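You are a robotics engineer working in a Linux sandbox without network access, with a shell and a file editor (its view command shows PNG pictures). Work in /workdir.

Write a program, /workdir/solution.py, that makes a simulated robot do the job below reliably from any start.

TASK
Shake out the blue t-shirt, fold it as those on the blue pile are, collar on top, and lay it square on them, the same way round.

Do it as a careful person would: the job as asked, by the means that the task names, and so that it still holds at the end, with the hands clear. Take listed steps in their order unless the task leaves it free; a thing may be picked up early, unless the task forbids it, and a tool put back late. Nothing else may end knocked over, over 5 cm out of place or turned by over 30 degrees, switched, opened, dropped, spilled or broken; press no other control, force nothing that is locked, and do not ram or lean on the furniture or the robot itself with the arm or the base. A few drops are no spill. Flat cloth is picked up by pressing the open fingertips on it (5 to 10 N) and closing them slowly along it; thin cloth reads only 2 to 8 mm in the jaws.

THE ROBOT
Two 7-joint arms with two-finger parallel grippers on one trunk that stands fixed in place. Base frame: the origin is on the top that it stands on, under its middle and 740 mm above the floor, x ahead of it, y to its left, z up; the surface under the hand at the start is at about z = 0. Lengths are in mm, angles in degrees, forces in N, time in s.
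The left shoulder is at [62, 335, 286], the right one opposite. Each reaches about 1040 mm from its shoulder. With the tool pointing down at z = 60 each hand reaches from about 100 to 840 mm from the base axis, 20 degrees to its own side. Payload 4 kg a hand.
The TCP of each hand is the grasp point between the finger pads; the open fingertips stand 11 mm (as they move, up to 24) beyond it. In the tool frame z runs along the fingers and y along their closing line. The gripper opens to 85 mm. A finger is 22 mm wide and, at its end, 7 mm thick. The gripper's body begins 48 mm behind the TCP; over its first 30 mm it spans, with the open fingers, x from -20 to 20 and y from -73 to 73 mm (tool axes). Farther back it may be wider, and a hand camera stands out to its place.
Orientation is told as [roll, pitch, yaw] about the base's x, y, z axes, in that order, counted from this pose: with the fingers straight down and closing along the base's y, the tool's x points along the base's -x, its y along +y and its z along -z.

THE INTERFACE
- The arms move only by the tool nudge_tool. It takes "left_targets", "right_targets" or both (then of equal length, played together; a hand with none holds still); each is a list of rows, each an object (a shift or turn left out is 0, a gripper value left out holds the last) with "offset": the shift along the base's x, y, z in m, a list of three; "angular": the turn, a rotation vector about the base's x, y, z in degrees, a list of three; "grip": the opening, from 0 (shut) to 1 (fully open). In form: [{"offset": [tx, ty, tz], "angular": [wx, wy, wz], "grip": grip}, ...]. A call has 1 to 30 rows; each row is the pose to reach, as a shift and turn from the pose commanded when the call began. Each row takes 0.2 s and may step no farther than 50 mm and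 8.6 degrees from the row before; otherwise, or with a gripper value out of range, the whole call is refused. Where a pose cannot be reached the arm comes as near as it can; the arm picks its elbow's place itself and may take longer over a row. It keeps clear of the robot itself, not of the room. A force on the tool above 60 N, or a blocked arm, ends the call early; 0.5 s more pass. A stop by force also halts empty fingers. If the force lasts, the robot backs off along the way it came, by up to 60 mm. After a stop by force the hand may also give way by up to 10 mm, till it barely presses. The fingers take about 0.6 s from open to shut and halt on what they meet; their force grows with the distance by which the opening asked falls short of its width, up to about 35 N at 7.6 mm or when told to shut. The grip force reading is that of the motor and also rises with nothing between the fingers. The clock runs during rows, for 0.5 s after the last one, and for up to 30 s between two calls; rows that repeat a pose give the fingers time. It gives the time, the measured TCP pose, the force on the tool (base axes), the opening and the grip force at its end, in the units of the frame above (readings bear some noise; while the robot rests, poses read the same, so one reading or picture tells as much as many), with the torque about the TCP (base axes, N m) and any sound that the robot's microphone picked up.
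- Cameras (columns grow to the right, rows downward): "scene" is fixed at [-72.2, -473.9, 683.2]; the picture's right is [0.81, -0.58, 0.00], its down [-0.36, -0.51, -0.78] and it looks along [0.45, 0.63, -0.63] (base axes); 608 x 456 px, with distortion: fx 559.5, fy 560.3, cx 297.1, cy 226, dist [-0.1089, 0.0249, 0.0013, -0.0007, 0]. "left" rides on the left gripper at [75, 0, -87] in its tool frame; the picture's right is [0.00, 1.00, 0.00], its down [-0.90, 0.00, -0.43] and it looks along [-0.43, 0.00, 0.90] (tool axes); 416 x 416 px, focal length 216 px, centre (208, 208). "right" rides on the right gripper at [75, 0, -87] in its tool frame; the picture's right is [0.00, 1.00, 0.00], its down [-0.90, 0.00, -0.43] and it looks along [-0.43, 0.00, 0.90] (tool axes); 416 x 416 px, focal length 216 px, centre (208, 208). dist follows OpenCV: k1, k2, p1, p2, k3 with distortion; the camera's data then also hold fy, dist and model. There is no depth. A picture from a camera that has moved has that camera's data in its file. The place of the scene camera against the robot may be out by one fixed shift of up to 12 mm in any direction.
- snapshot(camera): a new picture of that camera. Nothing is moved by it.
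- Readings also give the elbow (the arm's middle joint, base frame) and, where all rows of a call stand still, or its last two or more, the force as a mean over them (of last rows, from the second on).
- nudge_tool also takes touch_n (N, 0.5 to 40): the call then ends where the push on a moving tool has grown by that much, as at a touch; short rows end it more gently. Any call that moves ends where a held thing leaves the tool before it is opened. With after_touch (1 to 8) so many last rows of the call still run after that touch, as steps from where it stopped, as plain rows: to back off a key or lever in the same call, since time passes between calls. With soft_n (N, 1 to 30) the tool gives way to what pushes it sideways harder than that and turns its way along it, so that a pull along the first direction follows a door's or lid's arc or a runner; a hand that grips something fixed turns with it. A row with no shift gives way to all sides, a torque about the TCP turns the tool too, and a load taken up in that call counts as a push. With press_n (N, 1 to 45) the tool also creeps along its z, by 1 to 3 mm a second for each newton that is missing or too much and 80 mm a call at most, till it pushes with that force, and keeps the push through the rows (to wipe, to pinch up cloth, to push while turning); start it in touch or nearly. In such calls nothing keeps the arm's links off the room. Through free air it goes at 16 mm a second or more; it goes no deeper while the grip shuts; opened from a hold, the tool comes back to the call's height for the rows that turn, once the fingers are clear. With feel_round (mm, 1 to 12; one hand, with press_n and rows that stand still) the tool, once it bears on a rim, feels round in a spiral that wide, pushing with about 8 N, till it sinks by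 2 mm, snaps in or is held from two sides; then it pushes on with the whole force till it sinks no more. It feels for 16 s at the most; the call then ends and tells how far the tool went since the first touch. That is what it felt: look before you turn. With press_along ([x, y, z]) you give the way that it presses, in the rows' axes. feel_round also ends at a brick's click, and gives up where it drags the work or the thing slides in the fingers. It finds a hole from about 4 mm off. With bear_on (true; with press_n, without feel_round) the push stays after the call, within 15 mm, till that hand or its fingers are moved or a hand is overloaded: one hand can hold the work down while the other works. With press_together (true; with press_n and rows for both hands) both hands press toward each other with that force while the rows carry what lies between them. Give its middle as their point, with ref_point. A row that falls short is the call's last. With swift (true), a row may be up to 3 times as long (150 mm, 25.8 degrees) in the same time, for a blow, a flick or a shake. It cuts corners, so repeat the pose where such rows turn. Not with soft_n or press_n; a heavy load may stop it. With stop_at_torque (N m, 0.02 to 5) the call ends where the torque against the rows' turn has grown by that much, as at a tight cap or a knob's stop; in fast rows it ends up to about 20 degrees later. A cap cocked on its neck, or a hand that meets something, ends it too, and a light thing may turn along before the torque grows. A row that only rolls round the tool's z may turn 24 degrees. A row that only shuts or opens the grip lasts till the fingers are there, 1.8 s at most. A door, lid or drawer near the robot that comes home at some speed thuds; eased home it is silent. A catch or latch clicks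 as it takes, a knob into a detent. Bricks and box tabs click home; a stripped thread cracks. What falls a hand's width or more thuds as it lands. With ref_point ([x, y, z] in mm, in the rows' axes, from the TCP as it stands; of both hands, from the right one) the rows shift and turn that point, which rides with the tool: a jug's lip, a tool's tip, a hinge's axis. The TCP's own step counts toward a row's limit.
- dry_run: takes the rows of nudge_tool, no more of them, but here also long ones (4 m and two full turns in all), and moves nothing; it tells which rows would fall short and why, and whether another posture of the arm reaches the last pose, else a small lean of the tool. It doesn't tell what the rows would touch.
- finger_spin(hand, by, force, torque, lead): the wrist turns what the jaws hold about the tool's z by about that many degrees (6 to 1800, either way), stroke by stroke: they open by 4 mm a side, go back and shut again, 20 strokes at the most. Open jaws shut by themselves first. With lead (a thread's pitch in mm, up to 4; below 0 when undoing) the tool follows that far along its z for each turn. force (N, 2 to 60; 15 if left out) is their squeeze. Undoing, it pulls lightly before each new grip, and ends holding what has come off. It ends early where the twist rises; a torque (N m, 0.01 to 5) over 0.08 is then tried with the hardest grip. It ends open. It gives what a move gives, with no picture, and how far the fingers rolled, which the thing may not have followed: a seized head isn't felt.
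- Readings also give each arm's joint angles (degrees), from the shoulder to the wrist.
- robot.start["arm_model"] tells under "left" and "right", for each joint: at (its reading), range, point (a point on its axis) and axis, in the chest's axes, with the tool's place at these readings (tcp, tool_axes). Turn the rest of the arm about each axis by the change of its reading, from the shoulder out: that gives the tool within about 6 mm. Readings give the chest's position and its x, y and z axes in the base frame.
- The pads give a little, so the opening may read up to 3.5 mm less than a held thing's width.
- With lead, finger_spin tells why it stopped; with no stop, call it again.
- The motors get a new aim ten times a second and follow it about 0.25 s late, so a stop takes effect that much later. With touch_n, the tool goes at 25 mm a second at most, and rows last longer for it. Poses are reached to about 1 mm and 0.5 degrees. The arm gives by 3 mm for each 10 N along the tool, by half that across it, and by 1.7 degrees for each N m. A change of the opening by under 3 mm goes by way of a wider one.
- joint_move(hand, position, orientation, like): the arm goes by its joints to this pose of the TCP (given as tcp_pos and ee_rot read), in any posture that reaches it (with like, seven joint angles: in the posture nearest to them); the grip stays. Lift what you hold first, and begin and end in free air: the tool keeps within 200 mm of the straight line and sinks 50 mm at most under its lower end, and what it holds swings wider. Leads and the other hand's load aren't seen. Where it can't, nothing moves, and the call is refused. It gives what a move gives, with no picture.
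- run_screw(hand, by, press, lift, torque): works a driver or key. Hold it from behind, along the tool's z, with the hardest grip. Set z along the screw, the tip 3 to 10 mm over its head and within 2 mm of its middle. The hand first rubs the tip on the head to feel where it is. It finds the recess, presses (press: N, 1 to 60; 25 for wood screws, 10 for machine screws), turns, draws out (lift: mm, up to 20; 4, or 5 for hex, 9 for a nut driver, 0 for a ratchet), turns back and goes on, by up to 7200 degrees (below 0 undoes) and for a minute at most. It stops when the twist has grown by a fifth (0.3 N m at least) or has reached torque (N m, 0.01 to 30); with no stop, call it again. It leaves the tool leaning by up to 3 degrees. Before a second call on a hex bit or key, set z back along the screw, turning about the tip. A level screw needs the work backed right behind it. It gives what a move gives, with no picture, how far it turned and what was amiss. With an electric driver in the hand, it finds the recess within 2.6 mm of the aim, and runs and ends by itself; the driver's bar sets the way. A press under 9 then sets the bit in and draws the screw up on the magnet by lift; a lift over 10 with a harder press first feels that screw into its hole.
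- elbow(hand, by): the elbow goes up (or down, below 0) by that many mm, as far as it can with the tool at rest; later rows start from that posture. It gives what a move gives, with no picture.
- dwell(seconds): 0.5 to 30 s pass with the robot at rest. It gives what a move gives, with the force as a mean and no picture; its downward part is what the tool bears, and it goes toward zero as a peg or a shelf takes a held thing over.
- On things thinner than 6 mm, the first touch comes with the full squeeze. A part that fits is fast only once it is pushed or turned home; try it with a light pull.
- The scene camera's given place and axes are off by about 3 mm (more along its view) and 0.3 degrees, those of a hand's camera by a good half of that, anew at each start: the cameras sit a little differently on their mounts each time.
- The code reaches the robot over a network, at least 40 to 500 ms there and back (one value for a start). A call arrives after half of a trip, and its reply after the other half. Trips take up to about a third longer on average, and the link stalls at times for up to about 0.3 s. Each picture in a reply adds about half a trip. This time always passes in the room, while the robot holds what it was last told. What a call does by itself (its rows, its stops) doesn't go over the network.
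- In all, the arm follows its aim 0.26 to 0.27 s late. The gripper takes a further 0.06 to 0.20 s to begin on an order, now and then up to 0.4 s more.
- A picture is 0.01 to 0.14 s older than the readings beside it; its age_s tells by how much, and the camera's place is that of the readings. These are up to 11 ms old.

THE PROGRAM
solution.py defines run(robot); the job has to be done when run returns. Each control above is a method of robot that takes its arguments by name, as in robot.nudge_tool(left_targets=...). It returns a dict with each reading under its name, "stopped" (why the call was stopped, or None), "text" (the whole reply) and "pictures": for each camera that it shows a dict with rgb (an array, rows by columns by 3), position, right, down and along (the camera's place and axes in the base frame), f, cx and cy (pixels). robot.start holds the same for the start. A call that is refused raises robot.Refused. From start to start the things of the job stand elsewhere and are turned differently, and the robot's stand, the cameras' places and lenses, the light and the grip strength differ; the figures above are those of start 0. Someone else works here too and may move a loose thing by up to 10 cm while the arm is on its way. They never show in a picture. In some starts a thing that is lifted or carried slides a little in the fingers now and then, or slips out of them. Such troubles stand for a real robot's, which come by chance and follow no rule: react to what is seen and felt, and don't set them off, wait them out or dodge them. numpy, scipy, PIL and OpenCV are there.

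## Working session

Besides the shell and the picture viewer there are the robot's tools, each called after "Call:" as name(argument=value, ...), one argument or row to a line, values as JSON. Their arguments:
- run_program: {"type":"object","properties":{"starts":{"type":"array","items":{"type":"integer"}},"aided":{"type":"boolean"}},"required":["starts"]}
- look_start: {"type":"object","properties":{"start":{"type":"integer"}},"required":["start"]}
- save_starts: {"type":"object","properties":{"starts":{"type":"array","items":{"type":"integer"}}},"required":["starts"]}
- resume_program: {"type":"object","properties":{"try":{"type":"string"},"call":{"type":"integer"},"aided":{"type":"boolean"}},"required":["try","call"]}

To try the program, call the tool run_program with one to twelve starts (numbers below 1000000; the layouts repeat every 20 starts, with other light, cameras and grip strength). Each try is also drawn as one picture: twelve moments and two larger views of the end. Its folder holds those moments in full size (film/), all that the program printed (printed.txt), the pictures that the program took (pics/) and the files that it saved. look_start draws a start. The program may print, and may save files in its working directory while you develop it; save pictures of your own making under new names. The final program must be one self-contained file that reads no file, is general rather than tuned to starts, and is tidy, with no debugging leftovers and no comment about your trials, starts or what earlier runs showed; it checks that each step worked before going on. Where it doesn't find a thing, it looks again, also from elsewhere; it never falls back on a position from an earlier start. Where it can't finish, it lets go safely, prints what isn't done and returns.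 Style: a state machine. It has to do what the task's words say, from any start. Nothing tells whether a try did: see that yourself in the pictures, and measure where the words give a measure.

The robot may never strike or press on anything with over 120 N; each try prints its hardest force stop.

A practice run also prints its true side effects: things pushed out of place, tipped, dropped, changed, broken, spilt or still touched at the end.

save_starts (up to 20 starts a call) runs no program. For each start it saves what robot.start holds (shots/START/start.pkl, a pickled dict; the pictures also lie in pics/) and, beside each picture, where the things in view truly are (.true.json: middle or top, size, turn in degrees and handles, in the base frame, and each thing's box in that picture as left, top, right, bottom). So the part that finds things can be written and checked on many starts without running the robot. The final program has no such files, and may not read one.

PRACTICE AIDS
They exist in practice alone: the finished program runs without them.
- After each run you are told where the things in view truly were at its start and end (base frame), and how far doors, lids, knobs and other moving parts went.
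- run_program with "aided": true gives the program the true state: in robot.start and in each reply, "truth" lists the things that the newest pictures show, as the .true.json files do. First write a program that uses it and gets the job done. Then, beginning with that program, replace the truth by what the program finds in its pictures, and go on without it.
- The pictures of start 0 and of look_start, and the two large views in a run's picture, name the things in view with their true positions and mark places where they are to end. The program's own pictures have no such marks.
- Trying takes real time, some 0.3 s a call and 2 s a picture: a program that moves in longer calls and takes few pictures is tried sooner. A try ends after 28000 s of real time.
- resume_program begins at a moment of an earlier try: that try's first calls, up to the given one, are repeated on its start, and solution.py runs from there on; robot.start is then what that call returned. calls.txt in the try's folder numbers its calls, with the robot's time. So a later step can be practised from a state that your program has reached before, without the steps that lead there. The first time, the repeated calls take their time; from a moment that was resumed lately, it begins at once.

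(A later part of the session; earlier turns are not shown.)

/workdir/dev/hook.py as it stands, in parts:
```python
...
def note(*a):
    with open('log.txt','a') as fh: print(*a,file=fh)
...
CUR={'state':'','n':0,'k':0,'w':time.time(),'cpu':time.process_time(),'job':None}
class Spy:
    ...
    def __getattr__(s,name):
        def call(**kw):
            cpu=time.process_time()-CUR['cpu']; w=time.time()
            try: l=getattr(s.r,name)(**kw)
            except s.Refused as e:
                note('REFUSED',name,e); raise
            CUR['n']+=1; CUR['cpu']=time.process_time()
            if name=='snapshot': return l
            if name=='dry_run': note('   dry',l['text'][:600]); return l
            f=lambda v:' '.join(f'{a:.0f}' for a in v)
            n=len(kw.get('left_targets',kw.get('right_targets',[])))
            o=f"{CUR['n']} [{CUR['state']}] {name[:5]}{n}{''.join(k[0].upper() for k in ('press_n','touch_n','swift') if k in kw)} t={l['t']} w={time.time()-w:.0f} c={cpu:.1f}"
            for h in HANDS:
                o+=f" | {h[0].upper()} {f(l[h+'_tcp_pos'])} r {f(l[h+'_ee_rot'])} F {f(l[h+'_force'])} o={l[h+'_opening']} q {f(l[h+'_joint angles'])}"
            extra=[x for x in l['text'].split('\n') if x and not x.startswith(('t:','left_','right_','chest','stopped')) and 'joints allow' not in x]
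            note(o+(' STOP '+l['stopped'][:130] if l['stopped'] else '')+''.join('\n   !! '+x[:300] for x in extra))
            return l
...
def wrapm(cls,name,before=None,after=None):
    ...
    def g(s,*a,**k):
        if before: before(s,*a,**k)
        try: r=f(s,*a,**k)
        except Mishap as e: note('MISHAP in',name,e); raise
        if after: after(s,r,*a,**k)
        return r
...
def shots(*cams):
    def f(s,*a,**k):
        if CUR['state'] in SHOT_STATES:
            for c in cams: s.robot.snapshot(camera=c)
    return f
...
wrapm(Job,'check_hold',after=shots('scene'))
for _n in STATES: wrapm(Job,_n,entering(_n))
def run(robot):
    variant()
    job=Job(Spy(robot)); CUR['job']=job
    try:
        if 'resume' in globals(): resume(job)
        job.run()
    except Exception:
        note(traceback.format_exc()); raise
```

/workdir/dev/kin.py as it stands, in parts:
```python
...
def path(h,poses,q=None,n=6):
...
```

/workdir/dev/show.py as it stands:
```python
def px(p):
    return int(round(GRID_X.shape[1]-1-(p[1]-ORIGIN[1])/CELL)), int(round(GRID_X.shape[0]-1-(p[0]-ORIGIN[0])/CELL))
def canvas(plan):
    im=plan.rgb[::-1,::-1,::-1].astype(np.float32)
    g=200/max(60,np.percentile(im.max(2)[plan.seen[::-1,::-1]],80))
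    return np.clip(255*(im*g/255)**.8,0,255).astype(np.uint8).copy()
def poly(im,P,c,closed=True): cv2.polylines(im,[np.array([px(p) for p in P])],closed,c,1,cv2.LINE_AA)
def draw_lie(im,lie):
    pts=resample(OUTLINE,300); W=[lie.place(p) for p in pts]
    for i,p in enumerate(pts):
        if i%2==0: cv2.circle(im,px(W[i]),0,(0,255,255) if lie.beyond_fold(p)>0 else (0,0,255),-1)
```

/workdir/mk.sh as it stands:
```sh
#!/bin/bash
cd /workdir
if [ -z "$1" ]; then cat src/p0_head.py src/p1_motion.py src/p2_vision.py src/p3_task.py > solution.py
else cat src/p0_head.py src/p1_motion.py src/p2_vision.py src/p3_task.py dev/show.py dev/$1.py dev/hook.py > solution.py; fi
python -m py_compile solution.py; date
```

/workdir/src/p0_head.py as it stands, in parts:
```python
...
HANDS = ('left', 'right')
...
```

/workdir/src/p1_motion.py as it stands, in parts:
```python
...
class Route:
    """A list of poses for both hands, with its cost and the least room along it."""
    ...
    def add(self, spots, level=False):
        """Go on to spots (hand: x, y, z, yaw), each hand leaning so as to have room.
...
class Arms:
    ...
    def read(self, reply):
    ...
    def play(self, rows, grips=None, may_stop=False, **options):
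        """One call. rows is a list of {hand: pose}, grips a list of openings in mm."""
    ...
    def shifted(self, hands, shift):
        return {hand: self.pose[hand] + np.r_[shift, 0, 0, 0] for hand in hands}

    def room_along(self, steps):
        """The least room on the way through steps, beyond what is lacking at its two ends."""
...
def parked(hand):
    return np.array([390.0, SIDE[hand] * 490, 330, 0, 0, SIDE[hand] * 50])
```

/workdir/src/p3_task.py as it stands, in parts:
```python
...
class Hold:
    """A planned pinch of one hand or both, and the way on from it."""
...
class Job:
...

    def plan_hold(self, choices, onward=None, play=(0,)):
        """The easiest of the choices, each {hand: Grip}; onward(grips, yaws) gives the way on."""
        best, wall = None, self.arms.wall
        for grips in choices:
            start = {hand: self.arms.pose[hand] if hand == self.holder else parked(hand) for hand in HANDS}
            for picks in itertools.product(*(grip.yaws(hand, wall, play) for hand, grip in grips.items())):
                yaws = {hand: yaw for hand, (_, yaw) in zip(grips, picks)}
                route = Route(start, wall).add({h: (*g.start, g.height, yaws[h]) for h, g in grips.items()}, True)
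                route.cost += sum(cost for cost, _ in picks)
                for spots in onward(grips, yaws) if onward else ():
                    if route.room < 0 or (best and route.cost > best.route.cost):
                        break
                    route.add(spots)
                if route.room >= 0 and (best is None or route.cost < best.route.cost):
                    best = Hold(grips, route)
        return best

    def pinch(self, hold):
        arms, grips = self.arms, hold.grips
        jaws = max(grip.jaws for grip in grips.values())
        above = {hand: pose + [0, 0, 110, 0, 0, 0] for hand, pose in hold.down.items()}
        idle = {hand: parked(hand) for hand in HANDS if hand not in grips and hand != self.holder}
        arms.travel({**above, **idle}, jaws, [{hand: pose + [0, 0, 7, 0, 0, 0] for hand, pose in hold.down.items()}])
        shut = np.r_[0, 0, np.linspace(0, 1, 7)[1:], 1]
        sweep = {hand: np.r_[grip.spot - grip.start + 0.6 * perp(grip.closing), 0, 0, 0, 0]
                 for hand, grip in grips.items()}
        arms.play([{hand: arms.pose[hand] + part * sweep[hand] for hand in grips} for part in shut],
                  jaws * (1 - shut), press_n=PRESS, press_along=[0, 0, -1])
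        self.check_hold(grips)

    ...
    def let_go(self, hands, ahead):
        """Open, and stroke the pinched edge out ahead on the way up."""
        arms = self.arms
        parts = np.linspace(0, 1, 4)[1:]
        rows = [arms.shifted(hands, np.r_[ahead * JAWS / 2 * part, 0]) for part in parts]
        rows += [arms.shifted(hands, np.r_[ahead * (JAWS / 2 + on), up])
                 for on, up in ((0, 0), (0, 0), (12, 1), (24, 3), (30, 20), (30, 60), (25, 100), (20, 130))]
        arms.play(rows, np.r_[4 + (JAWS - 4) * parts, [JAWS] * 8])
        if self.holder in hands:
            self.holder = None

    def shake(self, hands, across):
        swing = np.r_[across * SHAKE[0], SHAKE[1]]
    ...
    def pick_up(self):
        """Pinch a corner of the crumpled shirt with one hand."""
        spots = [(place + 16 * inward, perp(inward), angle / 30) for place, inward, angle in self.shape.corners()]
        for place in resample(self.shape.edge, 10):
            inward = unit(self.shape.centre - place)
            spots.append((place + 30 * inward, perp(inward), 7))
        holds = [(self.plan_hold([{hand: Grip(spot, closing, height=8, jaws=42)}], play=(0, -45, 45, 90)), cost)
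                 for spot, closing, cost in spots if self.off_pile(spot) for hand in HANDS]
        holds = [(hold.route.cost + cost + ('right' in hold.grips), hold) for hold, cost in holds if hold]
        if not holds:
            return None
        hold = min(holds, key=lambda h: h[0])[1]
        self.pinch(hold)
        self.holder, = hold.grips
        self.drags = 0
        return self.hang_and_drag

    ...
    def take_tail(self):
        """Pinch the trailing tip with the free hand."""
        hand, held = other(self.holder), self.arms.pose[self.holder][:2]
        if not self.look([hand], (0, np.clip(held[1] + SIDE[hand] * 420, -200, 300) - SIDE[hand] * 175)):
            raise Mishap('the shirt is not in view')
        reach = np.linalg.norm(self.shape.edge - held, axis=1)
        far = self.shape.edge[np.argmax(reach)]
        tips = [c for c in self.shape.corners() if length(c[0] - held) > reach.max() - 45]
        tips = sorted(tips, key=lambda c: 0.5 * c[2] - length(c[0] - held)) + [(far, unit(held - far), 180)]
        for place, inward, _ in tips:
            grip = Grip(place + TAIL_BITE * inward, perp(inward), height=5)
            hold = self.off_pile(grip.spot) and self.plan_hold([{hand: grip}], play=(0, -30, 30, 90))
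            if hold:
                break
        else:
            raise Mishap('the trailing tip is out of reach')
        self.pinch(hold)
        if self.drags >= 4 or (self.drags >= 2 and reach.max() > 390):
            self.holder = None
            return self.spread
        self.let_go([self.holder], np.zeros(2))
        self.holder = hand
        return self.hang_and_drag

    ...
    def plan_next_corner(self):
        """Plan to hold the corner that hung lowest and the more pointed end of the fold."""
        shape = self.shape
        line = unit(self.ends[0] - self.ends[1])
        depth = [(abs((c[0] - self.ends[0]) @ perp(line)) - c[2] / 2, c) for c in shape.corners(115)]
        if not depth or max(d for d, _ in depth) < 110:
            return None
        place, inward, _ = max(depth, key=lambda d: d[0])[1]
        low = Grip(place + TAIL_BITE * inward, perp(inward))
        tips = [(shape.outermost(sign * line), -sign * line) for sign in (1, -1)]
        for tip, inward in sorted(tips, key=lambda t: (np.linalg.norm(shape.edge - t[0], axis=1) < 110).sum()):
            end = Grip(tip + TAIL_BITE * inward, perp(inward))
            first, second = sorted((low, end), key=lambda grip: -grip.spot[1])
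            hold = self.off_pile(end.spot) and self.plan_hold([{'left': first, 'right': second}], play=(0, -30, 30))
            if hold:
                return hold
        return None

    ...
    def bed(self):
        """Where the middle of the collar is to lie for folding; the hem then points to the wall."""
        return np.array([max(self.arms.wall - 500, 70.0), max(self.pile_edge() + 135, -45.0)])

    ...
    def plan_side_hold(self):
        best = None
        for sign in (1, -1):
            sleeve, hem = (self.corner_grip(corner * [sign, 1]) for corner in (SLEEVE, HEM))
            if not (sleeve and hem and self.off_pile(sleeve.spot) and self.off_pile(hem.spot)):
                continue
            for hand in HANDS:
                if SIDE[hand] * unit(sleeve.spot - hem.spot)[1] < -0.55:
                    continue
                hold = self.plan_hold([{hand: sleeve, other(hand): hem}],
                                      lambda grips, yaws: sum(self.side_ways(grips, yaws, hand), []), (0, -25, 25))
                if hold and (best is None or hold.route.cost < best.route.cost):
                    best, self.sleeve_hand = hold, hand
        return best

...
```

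```bash
cd /workdir && python - <<'E'
s=open('src/p3_task.py').read()
a=s.index('    def plan_hold'); b=s.index('    def pinch(self')
s=s[:a]+'''    def plan_hold(self, choices, onward=None, play=()):
        """The easiest of the choices, each {hand: Grip}; onward(grips, yaws) gives the way on.

        Where there is no room for any, the fingers may close askew by one of the angles in play.
        """
        wall = self.arms.wall
        start = {hand: self.arms.pose[hand] if hand == self.holder else parked(hand) for hand in HANDS}
        for offsets in ((0,), (0, *play)):
            begun = []
            for grips in choices:
                for picks in itertools.product(*(grip.yaws(hand, wall, offsets) for hand, grip in grips.items())):
                    yaws = {hand: yaw for hand, (_, yaw) in zip(grips, picks)}
                    route = Route(start, wall).add({h: (*g.start, g.height, yaws[h]) for h, g in grips.items()}, True)
                    route.cost += sum(cost for cost, _ in picks)
                    begun.append((route, grips, yaws))
            holds = []
            for route, grips, yaws in sorted(begun, key=lambda b: b[0].cost):
                for spots in onward(grips, yaws) if onward else ():
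                    if route.room >= 0:
                        route.add(spots)
                if route.room >= 0:
                    holds.append(Hold(grips, route))
                if len(holds) == 3:
                    break
            if holds:
                return min(holds, key=lambda hold: hold.route.cost)
        return None

'''+s[b:]
s=s.replace("(0, -25, 25)","(-25, 25)").replace("play=(0, -45, 45, 90)","play=(-45, 45, 90)").replace("play=(0, -30, 30, 90)","play=(-30, 30, 90)").replace("play=(0, -30, 30)","play=(-30, 30)")
a=s.index('        arms = self.arms\n        parts = np.linspace(0, 1, 4)'); b=s.index('        if self.holder in hands:')
s=s[:a]+'''        arms = self.arms
        half = JAWS / 2
        stroke = ((half / 3, 0), (half * 2 / 3, 0), (half, 0), (half, 0), (half, 0), (half + 12, 1), (half + 24, 3),
                  (half + 26, 18), (half + 10, 55), (half - 5, 92), (0, 130))
        for scale in (1, 0.5, 0):
            rows = [arms.shifted(hands, np.r_[ahead * on * scale, up]) for on, up in stroke]
            if arms.room_along(rows[7::3]) > 0:
                break
        arms.play(rows, np.minimum(4 + (JAWS - 4) * np.arange(1, 12) / 3, JAWS))
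'''+s[b:]
open('src/p3_task.py','w').write(s)
s=open('dev/hook.py').read()
s=s.replace("            if name=='snapshot': return l\n","            if name=='snapshot': return l\n            if l.get('t',0)>LIMIT: raise SystemExit\n")
s=s.replace("for _n in STATES:","wrapm(Job,'let_go',before=shots('left','right')); wrapm(Job,'shake',before=shots('left','right'))\ndef count(s):\n    CUR['m']=CUR.get('m',0)+1\n    if CUR['m']>MISHAPS: raise SystemExit\nwrapm(Job,'recover',count)\nfor _n in STATES:")
s=s.replace("    except Exception:\n","    except SystemExit: note('LIMIT')\n    except Exception:\n")
open('dev/hook.py','w').write(s)
E
cat > dev/v1.py <<'E'
STATES='prepare survey pick_up hang_and_drag take_tail spread lay_out fold_second_side fold_in_half place check recover'.split()
LIMIT=290; MISHAPS=3
def variant():
    global JAWS,BITE,TAIL_BITE,SHAKE,CARRY_END
    i=K%20; i=[0,1,2,3,4,5,6,7,8,9,12,13].index(i)
    JAWS,BITE=[(34,30),(44,34),(28,30)][i%3]
    TAIL_BITE=[8,14][i//3%2]
    SHAKE=np.array([[0,-85.],[100,-35]][i//6])
    CARRY_END=[1,-1][i%2]
    note('VARIANT',JAWS,BITE,TAIL_BITE,SHAKE,CARRY_END)
E
./mk.sh v1
for a in "305 -265 1" "305 -265 -1" "405 -365 1" "405 -265 -1" "355 -315 1"; do python dev/fake.py $a; done; grep -hE "==|PINCH|MISHAP|tight|LIMIT|c=[2-9]" fake/f305_265_-1*/log.txt fake/f405_265_-1*/log.txt | cut -c1-190; grep -c "== check" fake/*/log.txt; grep -E "MISHAP|tight" fake/*/log.txt | cut -c1-600
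```

```text
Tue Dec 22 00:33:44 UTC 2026
== prepare
== survey
== pick_up
PINCH room 25 cost 0.8 {'left': [189.0, 122.0, 8.0, 13.0, 5.0, 21.0]}
== hang_and_drag
== take_tail
PINCH room 55 cost 0.2 {'right': [320.0, -52.0, 5.0, -0.0, -0.0, -91.0]}
== hang_and_drag
== take_tail
PINCH room 27 cost 0.8 {'left': [320.0, 328.0, 5.0, 0.0, -14.0, 91.0]}
== spread
== survey
== lay_out
PINCH room 16 cost 16.3 {'right': [167.0, 15.0, 4.0, 0.0, -0.0, -43.0], 'left': [417.0, -105.0, 4.0, 0.0, 0.0, 90.0]}
39 [lay_out] nudge26 t=70.0 w=0 c=3.4 | L 417 -105 34 r -0 -0 90 F 0 0 0 o=34.0 q 0 0 -20 90 0 90 100 | R 167 15 34 r 0 0 -43 F 0 0 0 o=34.0 q 0 0 -20 90 0 90 100
== survey
== lay_out
PINCH room 18 cost 16.5 {'right': [194.0, 189.0, 4.0, 7.0, 0.0, 0.0], 'left': [456.0, 99.0, 4.0, -14.0, -0.0, 0.0]}
57 [lay_out] nudge26 t=98.7 w=0 c=2.4 | L 450 99 33 r -0 -14 0 F 0 0 0 o=34.0 q 0 0 -20 90 0 90 100 | R 197 189 34 r -0 7 0 F 0 0 0 o=34.0 q 0 0 -20 90 0 90 100
== survey
== fold_second_side
PINCH room 20 cost 4.4 {'right': [194.0, 189.0, 4.0, 7.0, 0.0, 0.0], 'left': [456.0, 99.0, 4.0, -14.0, -0.0, 0.0]}
== survey
== fold_in_half
PINCH room 7 cost 20.0 {'left': [457.0, 32.0, 8.0, -3.0, -6.0, 65.0], 'right': [457.0, -106.0, 8.0, -15.0, -32.0, -115.0]}
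== survey
== place
PINCH room 4 cost 28.6 {'left': [271.0, 32.0, 16.0, 0.0, 28.0, 90.0], 'right': [271.0, -106.0, 16.0, 0.0, -14.0, -90.0]}
== check
== prepare
== survey
== pick_up
PINCH room 58 cost 0.1 {'left': [288.0, 123.0, 8.0, 0.0, 0.0, 25.0]}
== hang_and_drag
== take_tail
PINCH room 55 cost 0.2 {'right': [419.0, -52.0, 5.0, -0.0, -0.0, -94.0]}
== hang_and_drag
== take_tail
PINCH room 55 cost 0.2 {'left': [420.0, 328.0, 5.0, -0.0, 0.0, 90.0]}
== spread
== survey
== lay_out
PINCH room 19 cost 10.0 {'right': [268.0, 14.0, 4.0, 0.0, -0.0, -43.0], 'left': [518.0, -107.0, 4.0, 0.0, 0.0, 90.0]}
39 [lay_out] nudge29 t=70.6 w=0 c=3.2 | L 518 -107 34 r 0 -0 90 F 0 0 0 o=34.0 q 0 0 -20 90 0 90 100 | R 268 14 34 r 0 0 -43 F 0 0 0 o=34.0 q 0 0 -20 90 0 90 100
== survey
== lay_out
PINCH room 19 cost 8.3 {'right': [246.0, 188.0, 4.0, 7.0, -0.0, -0.0], 'left': [503.0, 98.0, 4.0, 0.0, -0.0, -0.0]}
57 [lay_out] nudge30 t=100.3 w=0 c=3.2 | L 503 98 34 r 0 0 -0 F 0 0 0 o=34.0 q 0 0 -20 90 0 90 100 | R 249 188 34 r 0 7 -0 F 0 0 0 o=34.0 q 0 0 -20 90 0 90 100
== survey
== fold_second_side
PINCH room 21 cost 1.4 {'left': [246.0, 188.0, 4.0, 7.0, -0.0, -0.0], 'right': [503.0, 98.0, 4.0, 0.0, -0.0, -0.0]}
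== survey
== fold_in_half
PINCH room 9 cost 14.5 {'left': [505.0, 32.0, 8.0, 0.0, 0.0, 90.0], 'right': [505.0, -106.0, 8.0, 0.0, -21.0, -270.0]}
== survey
== place
PINCH room 18 cost 16.0 {'left': [321.0, 30.0, 16.0, 0.0, 0.0, 90.0], 'right': [321.0, -106.0, 16.0, 0.0, -28.0, -270.0]}
== check
fake/f305_265_-1_start0/log.txt:1
fake/f305_265_1_start0/log.txt:1
fake/f355_315_1_start0/log.txt:1
fake/f405_265_-1_start0/log.txt:1
fake/f405_365_1_start0/log.txt:1
```

```bash
cd /workdir && sed -i 's/max(self.arms.wall - 500, 70.0)/max(self.arms.wall - 500, 88.0)/; s/self.along, 24), (-25, 25))/self.along, 24), (-45, 45, 90))/' src/p3_task.py && ./mk.sh v1 && for a in "305 -265 1" ; do python dev/fake.py $a; done; grep -hE "==|PINCH|MISHAP|tight|LIMIT" fake/f305_265_1*/log.txt | cut -c1-190 | tail -12
```

```text
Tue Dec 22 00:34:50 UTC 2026
== lay_out
PINCH room 11 cost 21.8 {'left': [213.0, 189.0, 4.0, 14.0, -0.0, -0.0], 'right': [474.0, 99.0, 4.0, -14.0, 0.0, -0.0]}
== survey
== fold_second_side
PINCH room 14 cost 8.7 {'right': [213.0, 189.0, 4.0, 7.0, -0.0, -0.0], 'left': [474.0, 99.0, 4.0, -14.0, 0.0, -0.0]}
== survey
== fold_in_half
PINCH room 8 cost 24.4 {'left': [477.0, 32.0, 8.0, -25.0, 25.0, 135.0], 'right': [477.0, -106.0, 8.0, -15.0, 15.0, -45.0]}
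== survey
== place
PINCH room 4 cost 23.2 {'left': [289.0, 32.0, 16.0, 0.0, 0.0, 90.0], 'right': [289.0, -106.0, 16.0, 0.0, -21.0, -270.0]}
== check
```

Call:
run_program(
  starts=[20,21,22,23,24,25,26,27,28,29,32,33],
)

```text
start 20: the program ran to its end; ended at 290 s after 106 calls; force stops 0; side effects: none; picture: runs/006_start20/film.png
truly, at the start (base frame, mm): blue t-shirt middle [160.0, 23.0, 22.0]; folded blue t-shirt middle [355.0, -315.0, 31.0], turned -89.0 degrees; folded blue t-shirt middle [365.0, -311.0, 10.0], turned -91.0 degrees
truly, at the end (base frame, mm): blue t-shirt middle [426.0, 70.0, 10.0]
spread: stopped in row 3 (left hand): the held thing left the tool; the commanded pose is now the measured one

start 21: the program ran to its end; ended at 293 s after 125 calls; force stops 0; side effects: child tee is still touched; picture: runs/006_start21/film.png
truly, at the start (base frame, mm): blue t-shirt middle [180.0, 74.0, 22.0]; folded blue t-shirt middle [405.0, -265.0, 31.0], turned -89.0 degrees; folded blue t-shirt middle [415.0, -260.0, 10.0], turned -91.0 degrees
truly, at the end (base frame, mm): blue t-shirt middle [374.0, -25.0, 11.0]; folded blue t-shirt middle [415.0, -260.0, 10.0], turned -91.0 degrees; folded blue t-shirt middle [405.0, -265.0, 31.0], turned -89.0 degrees

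start 22: the program ran to its end; ended at 292 s after 110 calls; force stops 0; side effects: child tee is still touched; picture: runs/006_start22/film.png
truly, at the start (base frame, mm): blue t-shirt middle [153.0, 86.0, 22.0]; folded blue t-shirt middle [405.0, -265.0, 31.0], turned -89.0 degrees; folded blue t-shirt middle [415.0, -260.0, 10.0], turned -91.0 degrees
truly, at the end (base frame, mm): blue t-shirt middle [397.0, -114.0, 306.0]; yellow plug middle [271.0, -628.0, 6.0], turned 179.0 degrees; folded blue t-shirt middle [405.0, -265.0, 31.0], turned -89.0 degrees; folded blue t-shirt middle [415.0, -260.0, 10.0], turned -91.0 degrees; white plug middle [221.0, -663.0, 6.0], turned 179.0 degrees; tape player middle [418.0, -780.0, 38.0], turned -90.0 degrees
take_tail: the right hand has no cloth
hang_and_drag: stopped in row 2 (left hand): the held thing left the tool; the commanded pose is now the measured one

start 23: the program ran to its end; ended at 293 s after 106 calls; force stops 0; side effects: child tee is still touched; picture: runs/006_start23/film.png
truly, at the start (base frame, mm): blue t-shirt middle [165.0, -37.0, 22.0]; folded blue t-shirt middle [405.0, -365.0, 31.0], turned -89.0 degrees; folded blue t-shirt middle [415.0, -360.0, 10.0], turned -91.0 degrees
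truly, at the end (base frame, mm): blue t-shirt middle [422.0, 223.0, 19.0]; yellow napkin middle [320.0, 598.0, 14.0]

start 24: the program ran to its end; ended at 292 s after 115 calls; force stops 0; side effects: child tee is still touched; picture: runs/006_start24/film.png
truly, at the start (base frame, mm): blue t-shirt middle [204.0, 63.0, 22.0]; folded blue t-shirt middle [405.0, -365.0, 31.0], turned -89.0 degrees; folded blue t-shirt middle [415.0, -360.0, 10.0], turned -91.0 degrees
truly, at the end (base frame, mm): blue t-shirt middle [334.0, -32.0, 13.0]; folded blue t-shirt middle [415.0, -360.0, 10.0], turned -91.0 degrees; folded blue t-shirt middle [405.0, -365.0, 31.0], turned -89.0 degrees; yellow plug middle [271.0, -728.0, 6.0], turned 179.0 degrees

start 25: the program ran to its end; ended at 296 s after 115 calls; force stops 0; side effects: child tee is still touched; picture: runs/006_start25/film.png
truly, at the start (base frame, mm): blue t-shirt middle [216.0, 73.0, 22.0]; folded blue t-shirt middle [405.0, -315.0, 31.0], turned -89.0 degrees; folded blue t-shirt middle [415.0, -310.0, 10.0], turned -91.0 degrees
truly, at the end (base frame, mm): blue t-shirt middle [353.0, -25.0, 10.0]; folded blue t-shirt middle [415.0, -310.0, 10.0], turned -91.0 degrees; folded blue t-shirt middle [405.0, -315.0, 31.0], turned -89.0 degrees

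start 26: the program ran to its end; ended at 291 s after 99 calls; force stops 0; side effects: child tee is still touched; picture: runs/006_start26/film.png
truly, at the start (base frame, mm): blue t-shirt middle [211.0, 89.0, 22.0]; folded blue t-shirt middle [405.0, -265.0, 31.0], turned -89.0 degrees; folded blue t-shirt middle [415.0, -260.0, 10.0], turned -91.0 degrees
truly, at the end (base frame, mm): blue t-shirt middle [336.0, -12.0, 12.0]; folded blue t-shirt middle [415.0, -260.0, 10.0], turned -91.0 degrees; folded blue t-shirt middle [405.0, -265.0, 31.0], turned -89.0 degrees

start 27: the program ran to its end; ended at 296 s after 132 calls; force stops 0; side effects: none; picture: runs/006_start27/film.png
truly, at the start (base frame, mm): blue t-shirt middle [125.0, 134.0, 22.0]; folded blue t-shirt middle [305.0, -265.0, 31.0], turned -89.0 degrees; folded blue t-shirt middle [315.0, -261.0, 10.0], turned -91.0 degrees
truly, at the end (base frame, mm): blue t-shirt middle [370.0, 125.0, 10.0]; folded blue t-shirt middle [305.0, -265.0, 31.0], turned -89.0 degrees; folded blue t-shirt middle [315.0, -261.0, 10.0], turned -91.0 degrees

start 28: the program ran to its end; ended at 293 s after 115 calls; force stops 0; side effects: child tee is still touched; picture: runs/006_start28/film.png
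truly, at the start (base frame, mm): blue t-shirt middle [178.0, 71.0, 22.0]; folded blue t-shirt middle [405.0, -315.0, 31.0], turned -89.0 degrees; folded blue t-shirt middle [415.0, -311.0, 10.0], turned -91.0 degrees
truly, at the end (base frame, mm): blue t-shirt middle [322.0, -39.0, 13.0]; folded blue t-shirt middle [405.0, -315.0, 31.0], turned -89.0 degrees; folded blue t-shirt middle [415.0, -311.0, 10.0], turned -91.0 degrees; yellow plug middle [271.0, -678.0, 6.0], turned 179.0 degrees; white plug middle [221.0, -713.0, 6.0], turned 179.0 degrees

start 29: the program ran to its end; ended at 291 s after 119 calls; force stops 0; side effects: child tee is still touched; picture: runs/006_start29/film.png
truly, at the start (base frame, mm): blue t-shirt middle [44.0, 134.0, 22.0]; yellow napkin middle [220.0, 698.0, 14.0]; folded blue t-shirt middle [305.0, -265.0, 31.0], turned -89.0 degrees
truly, at the end (base frame, mm): blue t-shirt middle [315.0, -82.0, 326.0]; folded blue t-shirt middle [305.0, -265.0, 31.0], turned -89.0 degrees; folded blue t-shirt middle [315.0, -261.0, 10.0], turned -91.0 degrees; yellow plug middle [171.0, -628.0, 6.0], turned 179.0 degrees; tape player middle [318.0, -780.0, 38.0], turned -90.0 degrees
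pick_up: the right hand has no cloth
pick_up: the right hand has no cloth
take_tail: the left hand has no cloth

start 32: the program ran to its end; ended at 294 s after 107 calls; force stops 0; side effects: child tee is still touched; picture: runs/006_start32/film.png
truly, at the start (base frame, mm): blue t-shirt middle [189.0, 73.0, 22.0]; folded blue t-shirt middle [405.0, -265.0, 31.0], turned -89.0 degrees; folded blue t-shirt middle [415.0, -260.0, 10.0], turned -91.0 degrees
truly, at the end (base frame, mm): blue t-shirt middle [446.0, 127.0, 8.0]; folded blue t-shirt middle [415.0, -260.0, 10.0], turned -91.0 degrees; folded blue t-shirt middle [405.0, -265.0, 31.0], turned -89.0 degrees; yellow plug middle [271.0, -628.0, 6.0], turned 179.0 degrees; white plug middle [221.0, -663.0, 6.0], turned 179.0 degrees; tape player middle [418.0, -780.0, 38.0], turned -90.0 degrees
lay_out: stopped in row 2 (left hand): the held thing left the tool; the commanded pose is now the measured one

start 33: the program ran to its end; ended at 298 s after 115 calls; force stops 0; side effects: child tee is still touched; picture: runs/006_start33/film.png
truly, at the start (base frame, mm): blue t-shirt middle [106.0, 146.0, 22.0]; folded blue t-shirt middle [305.0, -265.0, 31.0], turned -89.0 degrees; folded blue t-shirt middle [315.0, -261.0, 10.0], turned -91.0 degrees
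truly, at the end (base frame, mm): blue t-shirt middle [351.0, 205.0, 14.0]; folded blue t-shirt middle [315.0, -261.0, 10.0], turned -91.0 degrees; folded blue t-shirt middle [305.0, -265.0, 31.0], turned -89.0 degrees; yellow napkin middle [220.0, 698.0, 14.0]
lay_out: stopped in row 1 (left hand): the held thing left the tool; the commanded pose is now the measured one
pick_up: the left hand has no cloth
```

```bash
cd /workdir && cat > dev/grid.py <<'E'
import sys,cv2,numpy as np,glob,os,re
# usage: grid.py out run scale starts...
out,run,sc=sys.argv[1],sys.argv[2],float(sys.argv[3])
rows=[]
for s in sys.argv[4:]:
    d=sorted(glob.glob(f'runs/{run}_start{s}')+glob.glob(f'runs/{run}_start{s}_*'))[0]
    fs=sorted(glob.glob(f'{d}/o*.png'),key=lambda f:int(re.findall(r'\d+',os.path.basename(f))[0]))
    ims=[]
    for f in fs:
        i=cv2.imread(f)[60:375,110:500]; i=cv2.resize(i,None,fx=sc,fy=sc,interpolation=cv2.INTER_AREA if sc<1 else cv2.INTER_CUBIC)
        cv2.putText(i,f'{s} {os.path.basename(f)[:-4]}',(3,i.shape[0]-5),0,.5,(0,0,255),1); ims.append(i)
    n=int(1980/ims[0].shape[1])
    for k in range(0,len(ims),n): rows.append(np.hstack(ims[k:k+n]))
w=max(r.shape[1] for r in rows)
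cv2.imwrite(out,np.vstack([np.pad(r,((0,0),(0,w-r.shape[1]),(0,0))) for r in rows]),[cv2.IMWRITE_JPEG_QUALITY,90])
E
for s in 20 21 22 23 24 25 26 27 28 29 32 33; do echo -n "$s: "; grep -E "^==|^LIE|VARI" runs/006_start$s/log.txt | grep -v survey | awk '{if($1=="LIE")printf "(%s) ",$2; else if($1=="==") printf "%s ",substr($2,1,9); else printf "%s ",$0}'; echo; done; python dev/grid.py pics/g.jpg 006 0.84 21 24 25; sed 's/ F [-0-9]* [-0-9]* [-0-9]*//g' runs/006_start21/log.txt | cut -c1-200 | head -90
```

```text
20: VARIANT 34 30 8 [  0. -85.] 1 prepare pick_up hang_and_ take_tail hang_and_ take_tail spread (10.7) lay_out (19.2) pick_up hang_and_ take_tail hang_and_ take_tail spread recover hang_and_ take_tail spread 
21: VARIANT 44 34 8 [  0. -85.] -1 prepare pick_up hang_and_ take_tail hang_and_ take_tail spread spread (15.3) lay_out pick_up hang_and_ take_tail hang_and_ take_tail spread (14.0) lay_out 
22: VARIANT 28 30 8 [  0. -85.] 1 prepare pick_up hang_and_ take_tail recover pick_up hang_and_ take_tail hang_and_ take_tail spread (9.4) lay_out (10.9) lay_out (18.7) pick_up hang_and_ recover pick_up hang_and_ 
23: VARIANT 34 30 14 [  0. -85.] -1 prepare pick_up hang_and_ take_tail hang_and_ take_tail spread (15.4) lay_out (14.7) pick_up hang_and_ take_tail hang_and_ take_tail spread pick_up hang_and_ take_tail 
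24: VARIANT 44 34 14 [  0. -85.] 1 prepare pick_up hang_and_ take_tail hang_and_ take_tail spread (9.4) lay_out (21.4) pick_up hang_and_ take_tail hang_and_ take_tail spread (7.2) lay_out pick_up 
25: VARIANT 28 30 14 [  0. -85.] -1 prepare pick_up hang_and_ take_tail hang_and_ take_tail spread (9.6) lay_out pick_up hang_and_ take_tail hang_and_ take_tail spread (7.4) lay_out (13.6) lay_out 
26: VARIANT 34 30 8 [100 -35] 1 prepare pick_up hang_and_ take_tail hang_and_ take_tail spread (7.5) lay_out (14.2) lay_out (13.3) lay_out (17.1) lay_out 
27: VARIANT 44 34 8 [100 -35] -1 prepare pick_up hang_and_ take_tail hang_and_ take_tail spread spread spread spread pick_up hang_and_ take_tail hang_and_ take_tail spread 
28: VARIANT 28 30 8 [100 -35] 1 prepare pick_up hang_and_ take_tail hang_and_ take_tail spread (7.7) lay_out pick_up hang_and_ take_tail hang_and_ take_tail spread (7.8) lay_out pick_up 
29: VARIANT 34 30 14 [100 -35] -1 prepare pick_up recover pick_up recover pick_up hang_and_ take_tail recover pick_up hang_and_ take_tail hang_and_ take_tail spread spread (12.9) lay_out pick_up hang_and_ 
32: VARIANT 44 34 14 [100 -35] 1 prepare pick_up hang_and_ take_tail hang_and_ take_tail spread (11.8) lay_out recover hang_and_ take_tail spread spread (14.5) spread (18.1) pick_up 
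33: VARIANT 28 30 14 [100 -35] -1 prepare pick_up hang_and_ take_tail hang_and_ take_tail spread (8.2) lay_out recover hang_and_ take_tail spread (9.5) lay_out (15.6) pick_up recover (15.6) pick_up hang_and_ take_tail 
VARIANT 44 34 8 [  0. -85.] -1
== prepare
== survey
1 [survey] nudge7 t=2.1 w=3 c=0.1 | L 295 174 478 r -0 -0 0 o=85.3 q 4 -3 -27 77 -1 105 149 | R 295 -173 477 r 0 -0 0 o=85.3 q -36 -4 -62 77 -4 105 154
LOOK 1 call 3 wall 626.0 pile (array([ 400., -261.]), 1.7) area 18268.0
== pick_up
PINCH room 46 cost 0.2 {'left': [222.0, 14.0, 8.0, 0.0, 0.0, 9.0]}
4 [pick_up] nudge12 t=6.2 w=27 c=0.8 | L 223 14 38 r 0 0 9 o=42.1 q 45 36 -24 123 32 27 78 | R 390 -491 355 r 0 0 -50 o=42.4 q -55 10 -35 89 6 83 150
5 [pick_up] nudge9P t=14.4 w=424 c=0.0 | L 223 16 34 r 0 0 8 o=6.4 q 45 37 -24 123 33 27 77 | R 390 -491 355 r 0 0 -50 o=42.4 q -55 10 -35 89 6 83 150
== hang_and_drag
6 [hang_and_drag] nudge1 t=15.2 w=37 c=0.0 | L 223 16 34 r 0 0 8 o=6.4 q 45 37 -24 123 33 27 77 | R 391 -491 352 r 0 0 -50 o=42.4 q -55 10 -35 89 6 83 150
7 [hang_and_drag] nudge17 t=19.4 w=101 c=0.0 | L 417 -91 554 r -29 -0 45 o=3.9 q 34 19 -32 47 18 89 77 | R 391 -491 352 r 0 0 -50 o=42.4 q -55 10 -35 89 6 83 150
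8 [hang_and_drag] nudge5S t=21.8 w=58 c=0.0 | L 414 -90 554 r -28 0 45 o=3.9 q 34 19 -32 46 18 89 77 | R 391 -491 352 r 0 0 -50 o=42.4 q -55 10 -35 89 6 83 150
9 [hang_and_drag] nudge18 t=26.1 w=119 c=0.0 | L 427 399 38 r -7 7 45 o=3.9 q -34 39 -22 117 8 29 145 | R 391 -491 352 r 0 0 -50 o=42.4 q -55 10 -35 89 6 83 150
== take_tail
10 [take_tail] nudge12 t=29.3 w=94 c=0.0 | L 428 399 39 r -7 7 45 o=3.9 q -34 39 -22 117 8 29 144 | R 294 -25 479 r -0 0 0 o=84.8 q 13 21 -66 60 20 110 109
LOOK 2 call 11 wall 626.0 pile (array([ 401., -261.]), 1.0) area 34528.0
PINCH room 55 cost 0.1 {'right': [408.0, 74.0, 5.0, 0.0, -0.0, -76.0]}
12 [take_tail] nudge14 t=33.1 w=86 c=0.3 | L 428 399 38 r -7 7 45 o=3.9 q -34 39 -22 117 8 29 144 | R 410 74 35 r -0 0 -76 o=44.8 q 32 53 -31 86 32 50 31
13 [take_tail] nudge9P t=37.8 w=99 c=0.0 | L 428 399 38 r -7 7 45 o=3.9 q -34 39 -22 117 8 29 144 | R 410 74 24 r 0 0 -76 o=4.5 q 32 53 -30 87 32 48 31
14 [take_tail] nudge11 t=41.2 w=62 c=0.0 | L 429 397 169 r -7 7 45 o=44.1 q -38 23 -27 109 1 52 147 | R 410 74 24 r 0 0 -76 o=4.5 q 32 53 -30 87 32 48 31
== hang_and_drag
15 [hang_and_drag] nudge5 t=42.8 w=25 c=0.0 | L 389 491 353 r -0 0 50 o=44.1 q -46 9 -23 89 3 82 153 | R 410 74 24 r 0 0 -76 o=4.5 q 32 53 -30 87 32 48 31
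16 [hang_and_drag] nudge17 t=47.1 w=113 c=0.0 | L 390 491 353 r -0 0 50 o=44.1 q -46 9 -23 89 3 82 153 | R 413 346 548 r 49 6 -42 o=4.5 q 56 38 -34 33 41 67 59
17 [hang_and_drag] nudge5S t=49.7 w=72 c=0.0 | L 390 491 353 r -0 0 50 o=44.1 q -46 9 -23 89 3 82 153 | R 414 349 547 r 50 6 -42 o=4.5 q 57 38 -35 32 42 67 59
18 [hang_and_drag] nudge18 t=54.0 w=110 c=0.0 | L 390 491 353 r -0 0 50 o=44.1 q -46 9 -23 89 3 82 153 | R 426 -116 35 r 8 7 -44 o=4.5 q -2 44 -38 115 37 27 77
== take_tail
19 [take_tail] nudge8 t=56.3 w=63 c=0.0 | L 294 298 478 r 1 0 -0 o=85.3 q -6 -9 -11 83 -1 106 175 | R 427 -116 35 r 8 7 -44 o=4.5 q -2 44 -38 114 37 28 77
LOOK 3 call 20 wall 626.0 pile (array([ 401., -261.]), 1.0) area 41288.0
PINCH room 55 cost 0.1 {'left': [440.0, 320.0, 5.0, 0.0, 0.0, 79.0]}
21 [take_tail] nudge15 t=60.3 w=88 c=0.3 | L 440 319 35 r -0 -0 79 o=44.5 q -2 36 -5 119 6 25 93 | R 427 -116 35 r 8 7 -44 o=4.5 q -2 44 -38 114 37 28 77
22 [take_tail] nudge9P t=64.8 w=98 c=0.0 | L 441 319 26 r -0 -0 79 o=4.1 q -2 37 -4 119 7 24 93 | R 427 -116 35 r 8 7 -44 o=4.5 q -2 44 -38 114 37 28 77
== spread
23 [spread] nudge13 t=68.1 w=99 c=0.1 | L 376 331 450 r 0 0 81 o=4.1 q -9 1 -8 79 -0 100 100 | R 376 -95 455 r 7 7 -43 o=4.5 q -16 16 -65 70 7 95 91
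24 [spread] nudge4T t=70.7 w=66 c=0.0 | L 376 369 453 r 0 0 81 o=4.1 q -12 2 -5 78 0 100 106 | R 376 -132 452 r 7 7 -43 o=4.5 q -26 13 -66 74 4 95 98 STOP stopped in row 4 (left hand): the force on th
26 [spread] nudge2 t=72.6 w=41 c=0.0 | L 375 363 453 r -0 -0 81 o=4.1 q -12 1 -6 79 0 100 105 | R 376 -121 453 r 0 -0 -43 o=4.5 q -8 18 -63 68 16 103 88
29 [spread] nudge5S t=75.6 w=70 c=0.0 | L 374 362 452 r -0 -0 81 o=4.1 q -12 1 -6 79 0 100 105 | R 380 -122 452 r 0 -0 -43 o=4.5 q 0 14 -46 68 10 102 94
31 [spread] nudge18 t=80.1 w=105 c=0.1 | L 526 362 34 r 0 0 81 o=4.1 q -7 42 -4 102 5 36 99 | R 528 -120 40 r 0 0 -43 o=4.5 q 6 50 -31 91 32 48 87
35 [spread] nudge11 t=83.5 w=45 c=0.0 | L 528 364 166 r -0 0 81 o=43.9 q -9 30 -7 94 4 56 100 | R 528 -120 167 r 0 0 -43 o=44.2 q 3 40 -37 84 25 64 93
== survey
36 [survey] nudge12 t=86.5 w=4 c=0.0 | L 293 175 477 r 0 -0 -0 o=85.5 q 2 -3 -29 78 -1 105 149 | R 293 -174 478 r 0 -0 -0 o=84.9 q -25 -3 -52 77 -3 105 151
LOOK 4 call 38 wall 626.0 pile (array([ 400., -262.]), 1.7) area 54624.0
PINCH room 26 cost 0.3 {'left': [335.0, 63.0, 4.0, 0.0, 0.0, 23.0], 'right': [536.0, -109.0, 4.0, 0.0, -0.0, -90.0]}
39 [survey] nudge16 t=91.2 w=15 c=0.4 | L 335 63 33 r -0 0 23 o=43.6 q 30 38 -19 118 26 28 89 | R 535 -112 33 r 0 0 -90 o=44.6 q 10 50 -25 89 26 46 45
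40 [survey] nudge9P t=99.8 w=221 c=0.0 | L 336 62 26 r -0 0 23 o=2.7 q 30 39 -19 118 26 27 88 | R 535 -112 25 r 0 0 -90 o=5.7 q 10 51 -25 90 27 45 45
== spread
41 [spread] nudge14 t=103.8 w=116 c=0.1 | L 376 249 450 r 0 0 10 o=2.7 q -10 3 -26 77 2 100 154 | R 377 -5 450 r -0 -0 -138 o=4.2 q 33 23 -23 54 9 106 -10
42 [spread] nudge10T t=106.4 w=55 c=0.0 | L 376 284 451 r 3 -0 10 o=3.0 q -12 2 -24 78 4 100 159 | R 376 -44 450 r -0 -0 -138 o=4.2 q 27 18 -23 60 7 103 -6 STOP stopped in row 4 (left hand): the force
44 [spread] nudge1 t=107.3 w=20 c=0.0 | L 376 280 453 r 0 0 10 o=3.1 q -12 2 -23 78 1 100 160 | R 376 -36 452 r 0 -0 -139 o=4.2 q 29 19 -23 58 8 105 -8
47 [spread] nudge5S t=109.7 w=48 c=0.0 | L 373 281 452 r 0 0 10 o=3.1 q -12 2 -22 78 1 100 160 | R 379 -37 458 r 0 -0 -139 o=4.2 q 30 20 -22 56 8 105 -8
49 [spread] nudge18 t=114.1 w=96 c=0.1 | L 525 279 34 r 0 -0 10 o=3.1 q -4 44 -15 101 18 37 149 | R 521 -35 38 r 7 8 -138 o=4.2 q 31 46 -8 94 22 34 -12
53 [spread] nudge11 t=117.5 w=38 c=0.0 | L 526 279 166 r 0 -0 10 o=43.6 q -7 31 -20 94 12 57 153 | R 522 -36 165 r 7 8 -138 o=44.6 q 28 35 -13 88 17 51 -6
== survey
54 [survey] nudge20 t=122.3 w=3 c=0.0 | L 294 175 478 r 0 -0 0 o=85.3 q -1 -3 -32 77 -1 105 149 | R 294 -176 477 r 0 -0 -0 o=85.3 q -5 -3 -34 78 -2 104 150
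LOOK 5 call 56 wall 626.0 pile (array([ 401., -262.]), 1.4) area 82552.0
LIE 15.3 [150.  36.  60. 373.  44.]
== lay_out
PINCH room 11 cost 18.7 {'left': [557.0, 272.0, 4.0, -11.0, 18.0, 120.0], 'right': [570.0, 0.0, 4.0, -11.0, 18.0, -60.0]}
57 [lay_out] nudge21 t=128.2 w=8 c=0.8 | L 552 279 33 r -0 21 121 o=44.4 q -17 44 -16 108 -23 21 87 | R 566 9 36 r -0 -21 -60 o=44.2 q 36 62 -18 63 39 69 56
58 [lay_out] nudge9P t=130.7 w=36 c=0.0 | L 535 269 30 r -0 21 120 o=7.6 q -17 43 -18 112 -24 18 87 | R 549 -0 30 r -0 -21 -60 o=9.5 q 36 60 -18 69 40 66 53
60 [lay_out] nudge17 t=135.1 w=72 c=0.1 | L 260 242 500 r 10 0 180 o=4.5 q 3 -13 -4 82 -12 108 -11 | R 494 230 405 r 21 -20 -3 o=8.6 q 41 41 -38 42 35 76 114
61 [lay_out] nudge2T t=136.3 w=19 c=0.0 | L 247 241 502 r 10 10 -179 o=4.5 q 5 -21 -4 88 -10 102 -12 | R 505 229 410 r 21 -20 -4 o=8.6 q 41 42 -38 38 35 78 116
64 [lay_out] nudge5S t=138.8 w=30 c=0.0 | L 247 241 504 r 10 10 -179 o=4.5 q 5 -21 -4 87 -10 102 -12 | R 506 226 412 r 21 -20 -4 o=8.6 q 40 42 -39 38 35 78 116
66 [lay_out] nudge22 t=144.2 w=128 c=0.1 | L 249 -204 113 r 10 0 -180 o=4.5 q 51 43 -29 87 23 46 -87 | R 514 -146 48 r 10 0 0 o=8.6 q -9 49 -40 99 32 40 136
67 [lay_out] nudge12 t=147.3 w=103 c=0.1 | L 251 -1 39 r 10 0 -180 o=4.6 q 40 35 -21 127 29 13 -84 | R 514 -100 40 r 10 -0 0 o=8.6 q -2 51 -39 97 32 40 131
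71 [lay_out] nudge11 t=150.6 w=70 c=0.0 | L 250 -0 171 r 10 0 180 o=44.6 q 21 20 -44 118 15 39 -73 | R 514 -100 168 r 10 -0 -0 o=43.7 q -7 41 -47 90 24 56 135
== survey
72 [survey] nudge23 t=155.8 w=20 c=0.0 | L 290 155 440 r -1 0 21 o=85.0 q -31 32 -117 84 30 107 80 | R 319 -167 443 r 1 0 0 o=85.0 q -28 1 -59 81 -0 98 149
73 [survey] nudge3 t=157.1 w=3 c=0.0 | L 296 175 479 r 0 -0 0 o=85.0 q -33 29 -116 76 29 114 107 | R 295 -176 477 r 0 -0 0 o=85.0 q -30 -4 -56 77 -4 105 153
76 [survey] nudge3 t=159.0 w=2 c=0.3 | L 239 247 424 r 0 -0 0 o=85.0 q -56 36 -137 97 25 109 102 | R 295 -175 477 r 0 0 0 o=85.0 q -30 -4 -56 77 -3 105 153
77 [survey] joint0 t=165.6 w=7 c=0.0 | L 240 250 423 r 0 0 -0 o=85.0 q 16 -16 -4 98 -1 98 159 | R 295 -176 477 r 0 0 0 o=85.0 q -30 -4 -56 77 -3 105 153
LOOK 6 call 77 wall 626.0 pile (array([ 400., -261.]), 1.8) area 54552.0
== pick_up
PINCH room 26 cost 0.5 {'left': [540.0, -78.0, 8.0, -4.0, 6.0, 120.0]}
78 [pick_up] nudge21 t=170.7 w=14 c=0.3 | L 540 -76 38 r 0 7 120 o=41.5 q 38 54 -2 72 -1 47 22 | R 390 -490 353 r -0 0 -50 o=42.2 q -47 9 -25 89 4 83 152
79 [pick_up] nudge9P t=179.9 w=332 c=0.0 | L 541 -78 28 r -0 7 120 o=7.5 q 38 55 -2 72 -1 46 22 | R 390 -490 353 r -0 0 -50 o=42.2 q -47 9 -25 89 4 83 152
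== hang_and_drag
80 [hang_and_drag] nudge1 t=180.8 w=36 c=0.0 | L 541 -77 28 r -0 7 120 o=7.5 q 38 55 -2 72 -1 46 22 | R 390 -490 353 r -0 -0 -50 o=42.2 q -46 9 -25 89 4 83 151
81 [hang_and_drag] nudge17 t=184.8 w=128 c=0.0 | L 418 -90 552 r -28 -0 45 o=4.1 q 41 18 -18 47 12 88 80 | R 391 -489 353 r -0 -0 -50 o=42.2 q -46 9 -25 89 4 83 151
82 [hang_and_drag] nudge5S t=187.2 w=58 c=0.0 | L 417 -92 550 r -28 -0 45 o=4.1 q 41 18 -19 47 12 88 80 | R 391 -489 353 r -0 -0 -50 o=42.2 q -46 9 -25 89 4 83 151
83 [hang_and_drag] nudge18 t=191.5 w=102 c=0.0 | L 427 396 39 r -7 7 45 o=4.1 q -27 37 -12 117 -5 30 156 | R 391 -489 353 r -0 -0 -50 o=42.2 q -46 9 -25 89 4 83 151
== take_tail
84 [take_tail] nudge12 t=194.6 w=63 c=0.0 | L 427 396 40 r -7 7 44 o=4.1 q -27 37 -12 117 -5 30 156 | R 293 -28 477 r 0 0 0 o=85.3 q 13 19 -63 62 18 108 111
LOOK 7 call 85 wall 626.0 pile (array([ 401., -261.]), 1.4) area 47252.0
PINCH room 55 cost 0.1 {'right': [474.0, 37.0, 5.0, 0.0, -0.0, -60.0]}
86 [take_tail] nudge12 t=198.3 w=75 c=0.3 | L 427 396 40 r -7 7 44 o=4.1 q -27 37 -12 117 -5 30 156 | R 476 35 37 r 0 0 -60 o=44.4 q 24 54 -32 82 33 53 55
87 [take_tail] nudge9P t=206.5 w=216 c=0.0 | L 427 396 40 r -7 7 44 o=4.1 q -27 37 -12 117 -5 30 156 | R 477 36 27 r 0 0 -60 o=6.3 q 24 55 -32 82 33 51 54
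88 [take_tail] nudge11 t=209.7 w=91 c=0.0 | L 427 395 171 r -7 7 45 o=43.9 q -29 22 -15 110 -5 52 154 | R 477 36 27 r 0 0 -60 o=6.3 q 24 55 -32 82 33 51 54
== hang_and_drag
89 [hang_and_drag] nudge5 t=211.4 w=38 c=0.0 | L 390 491 353 r -0 0 50 o=43.9 q -35 8 -10 89 1 83 154 | R 477 36 27 r 0 0 -60 o=6.3 q 24 55 -32 82 33 51 54
```

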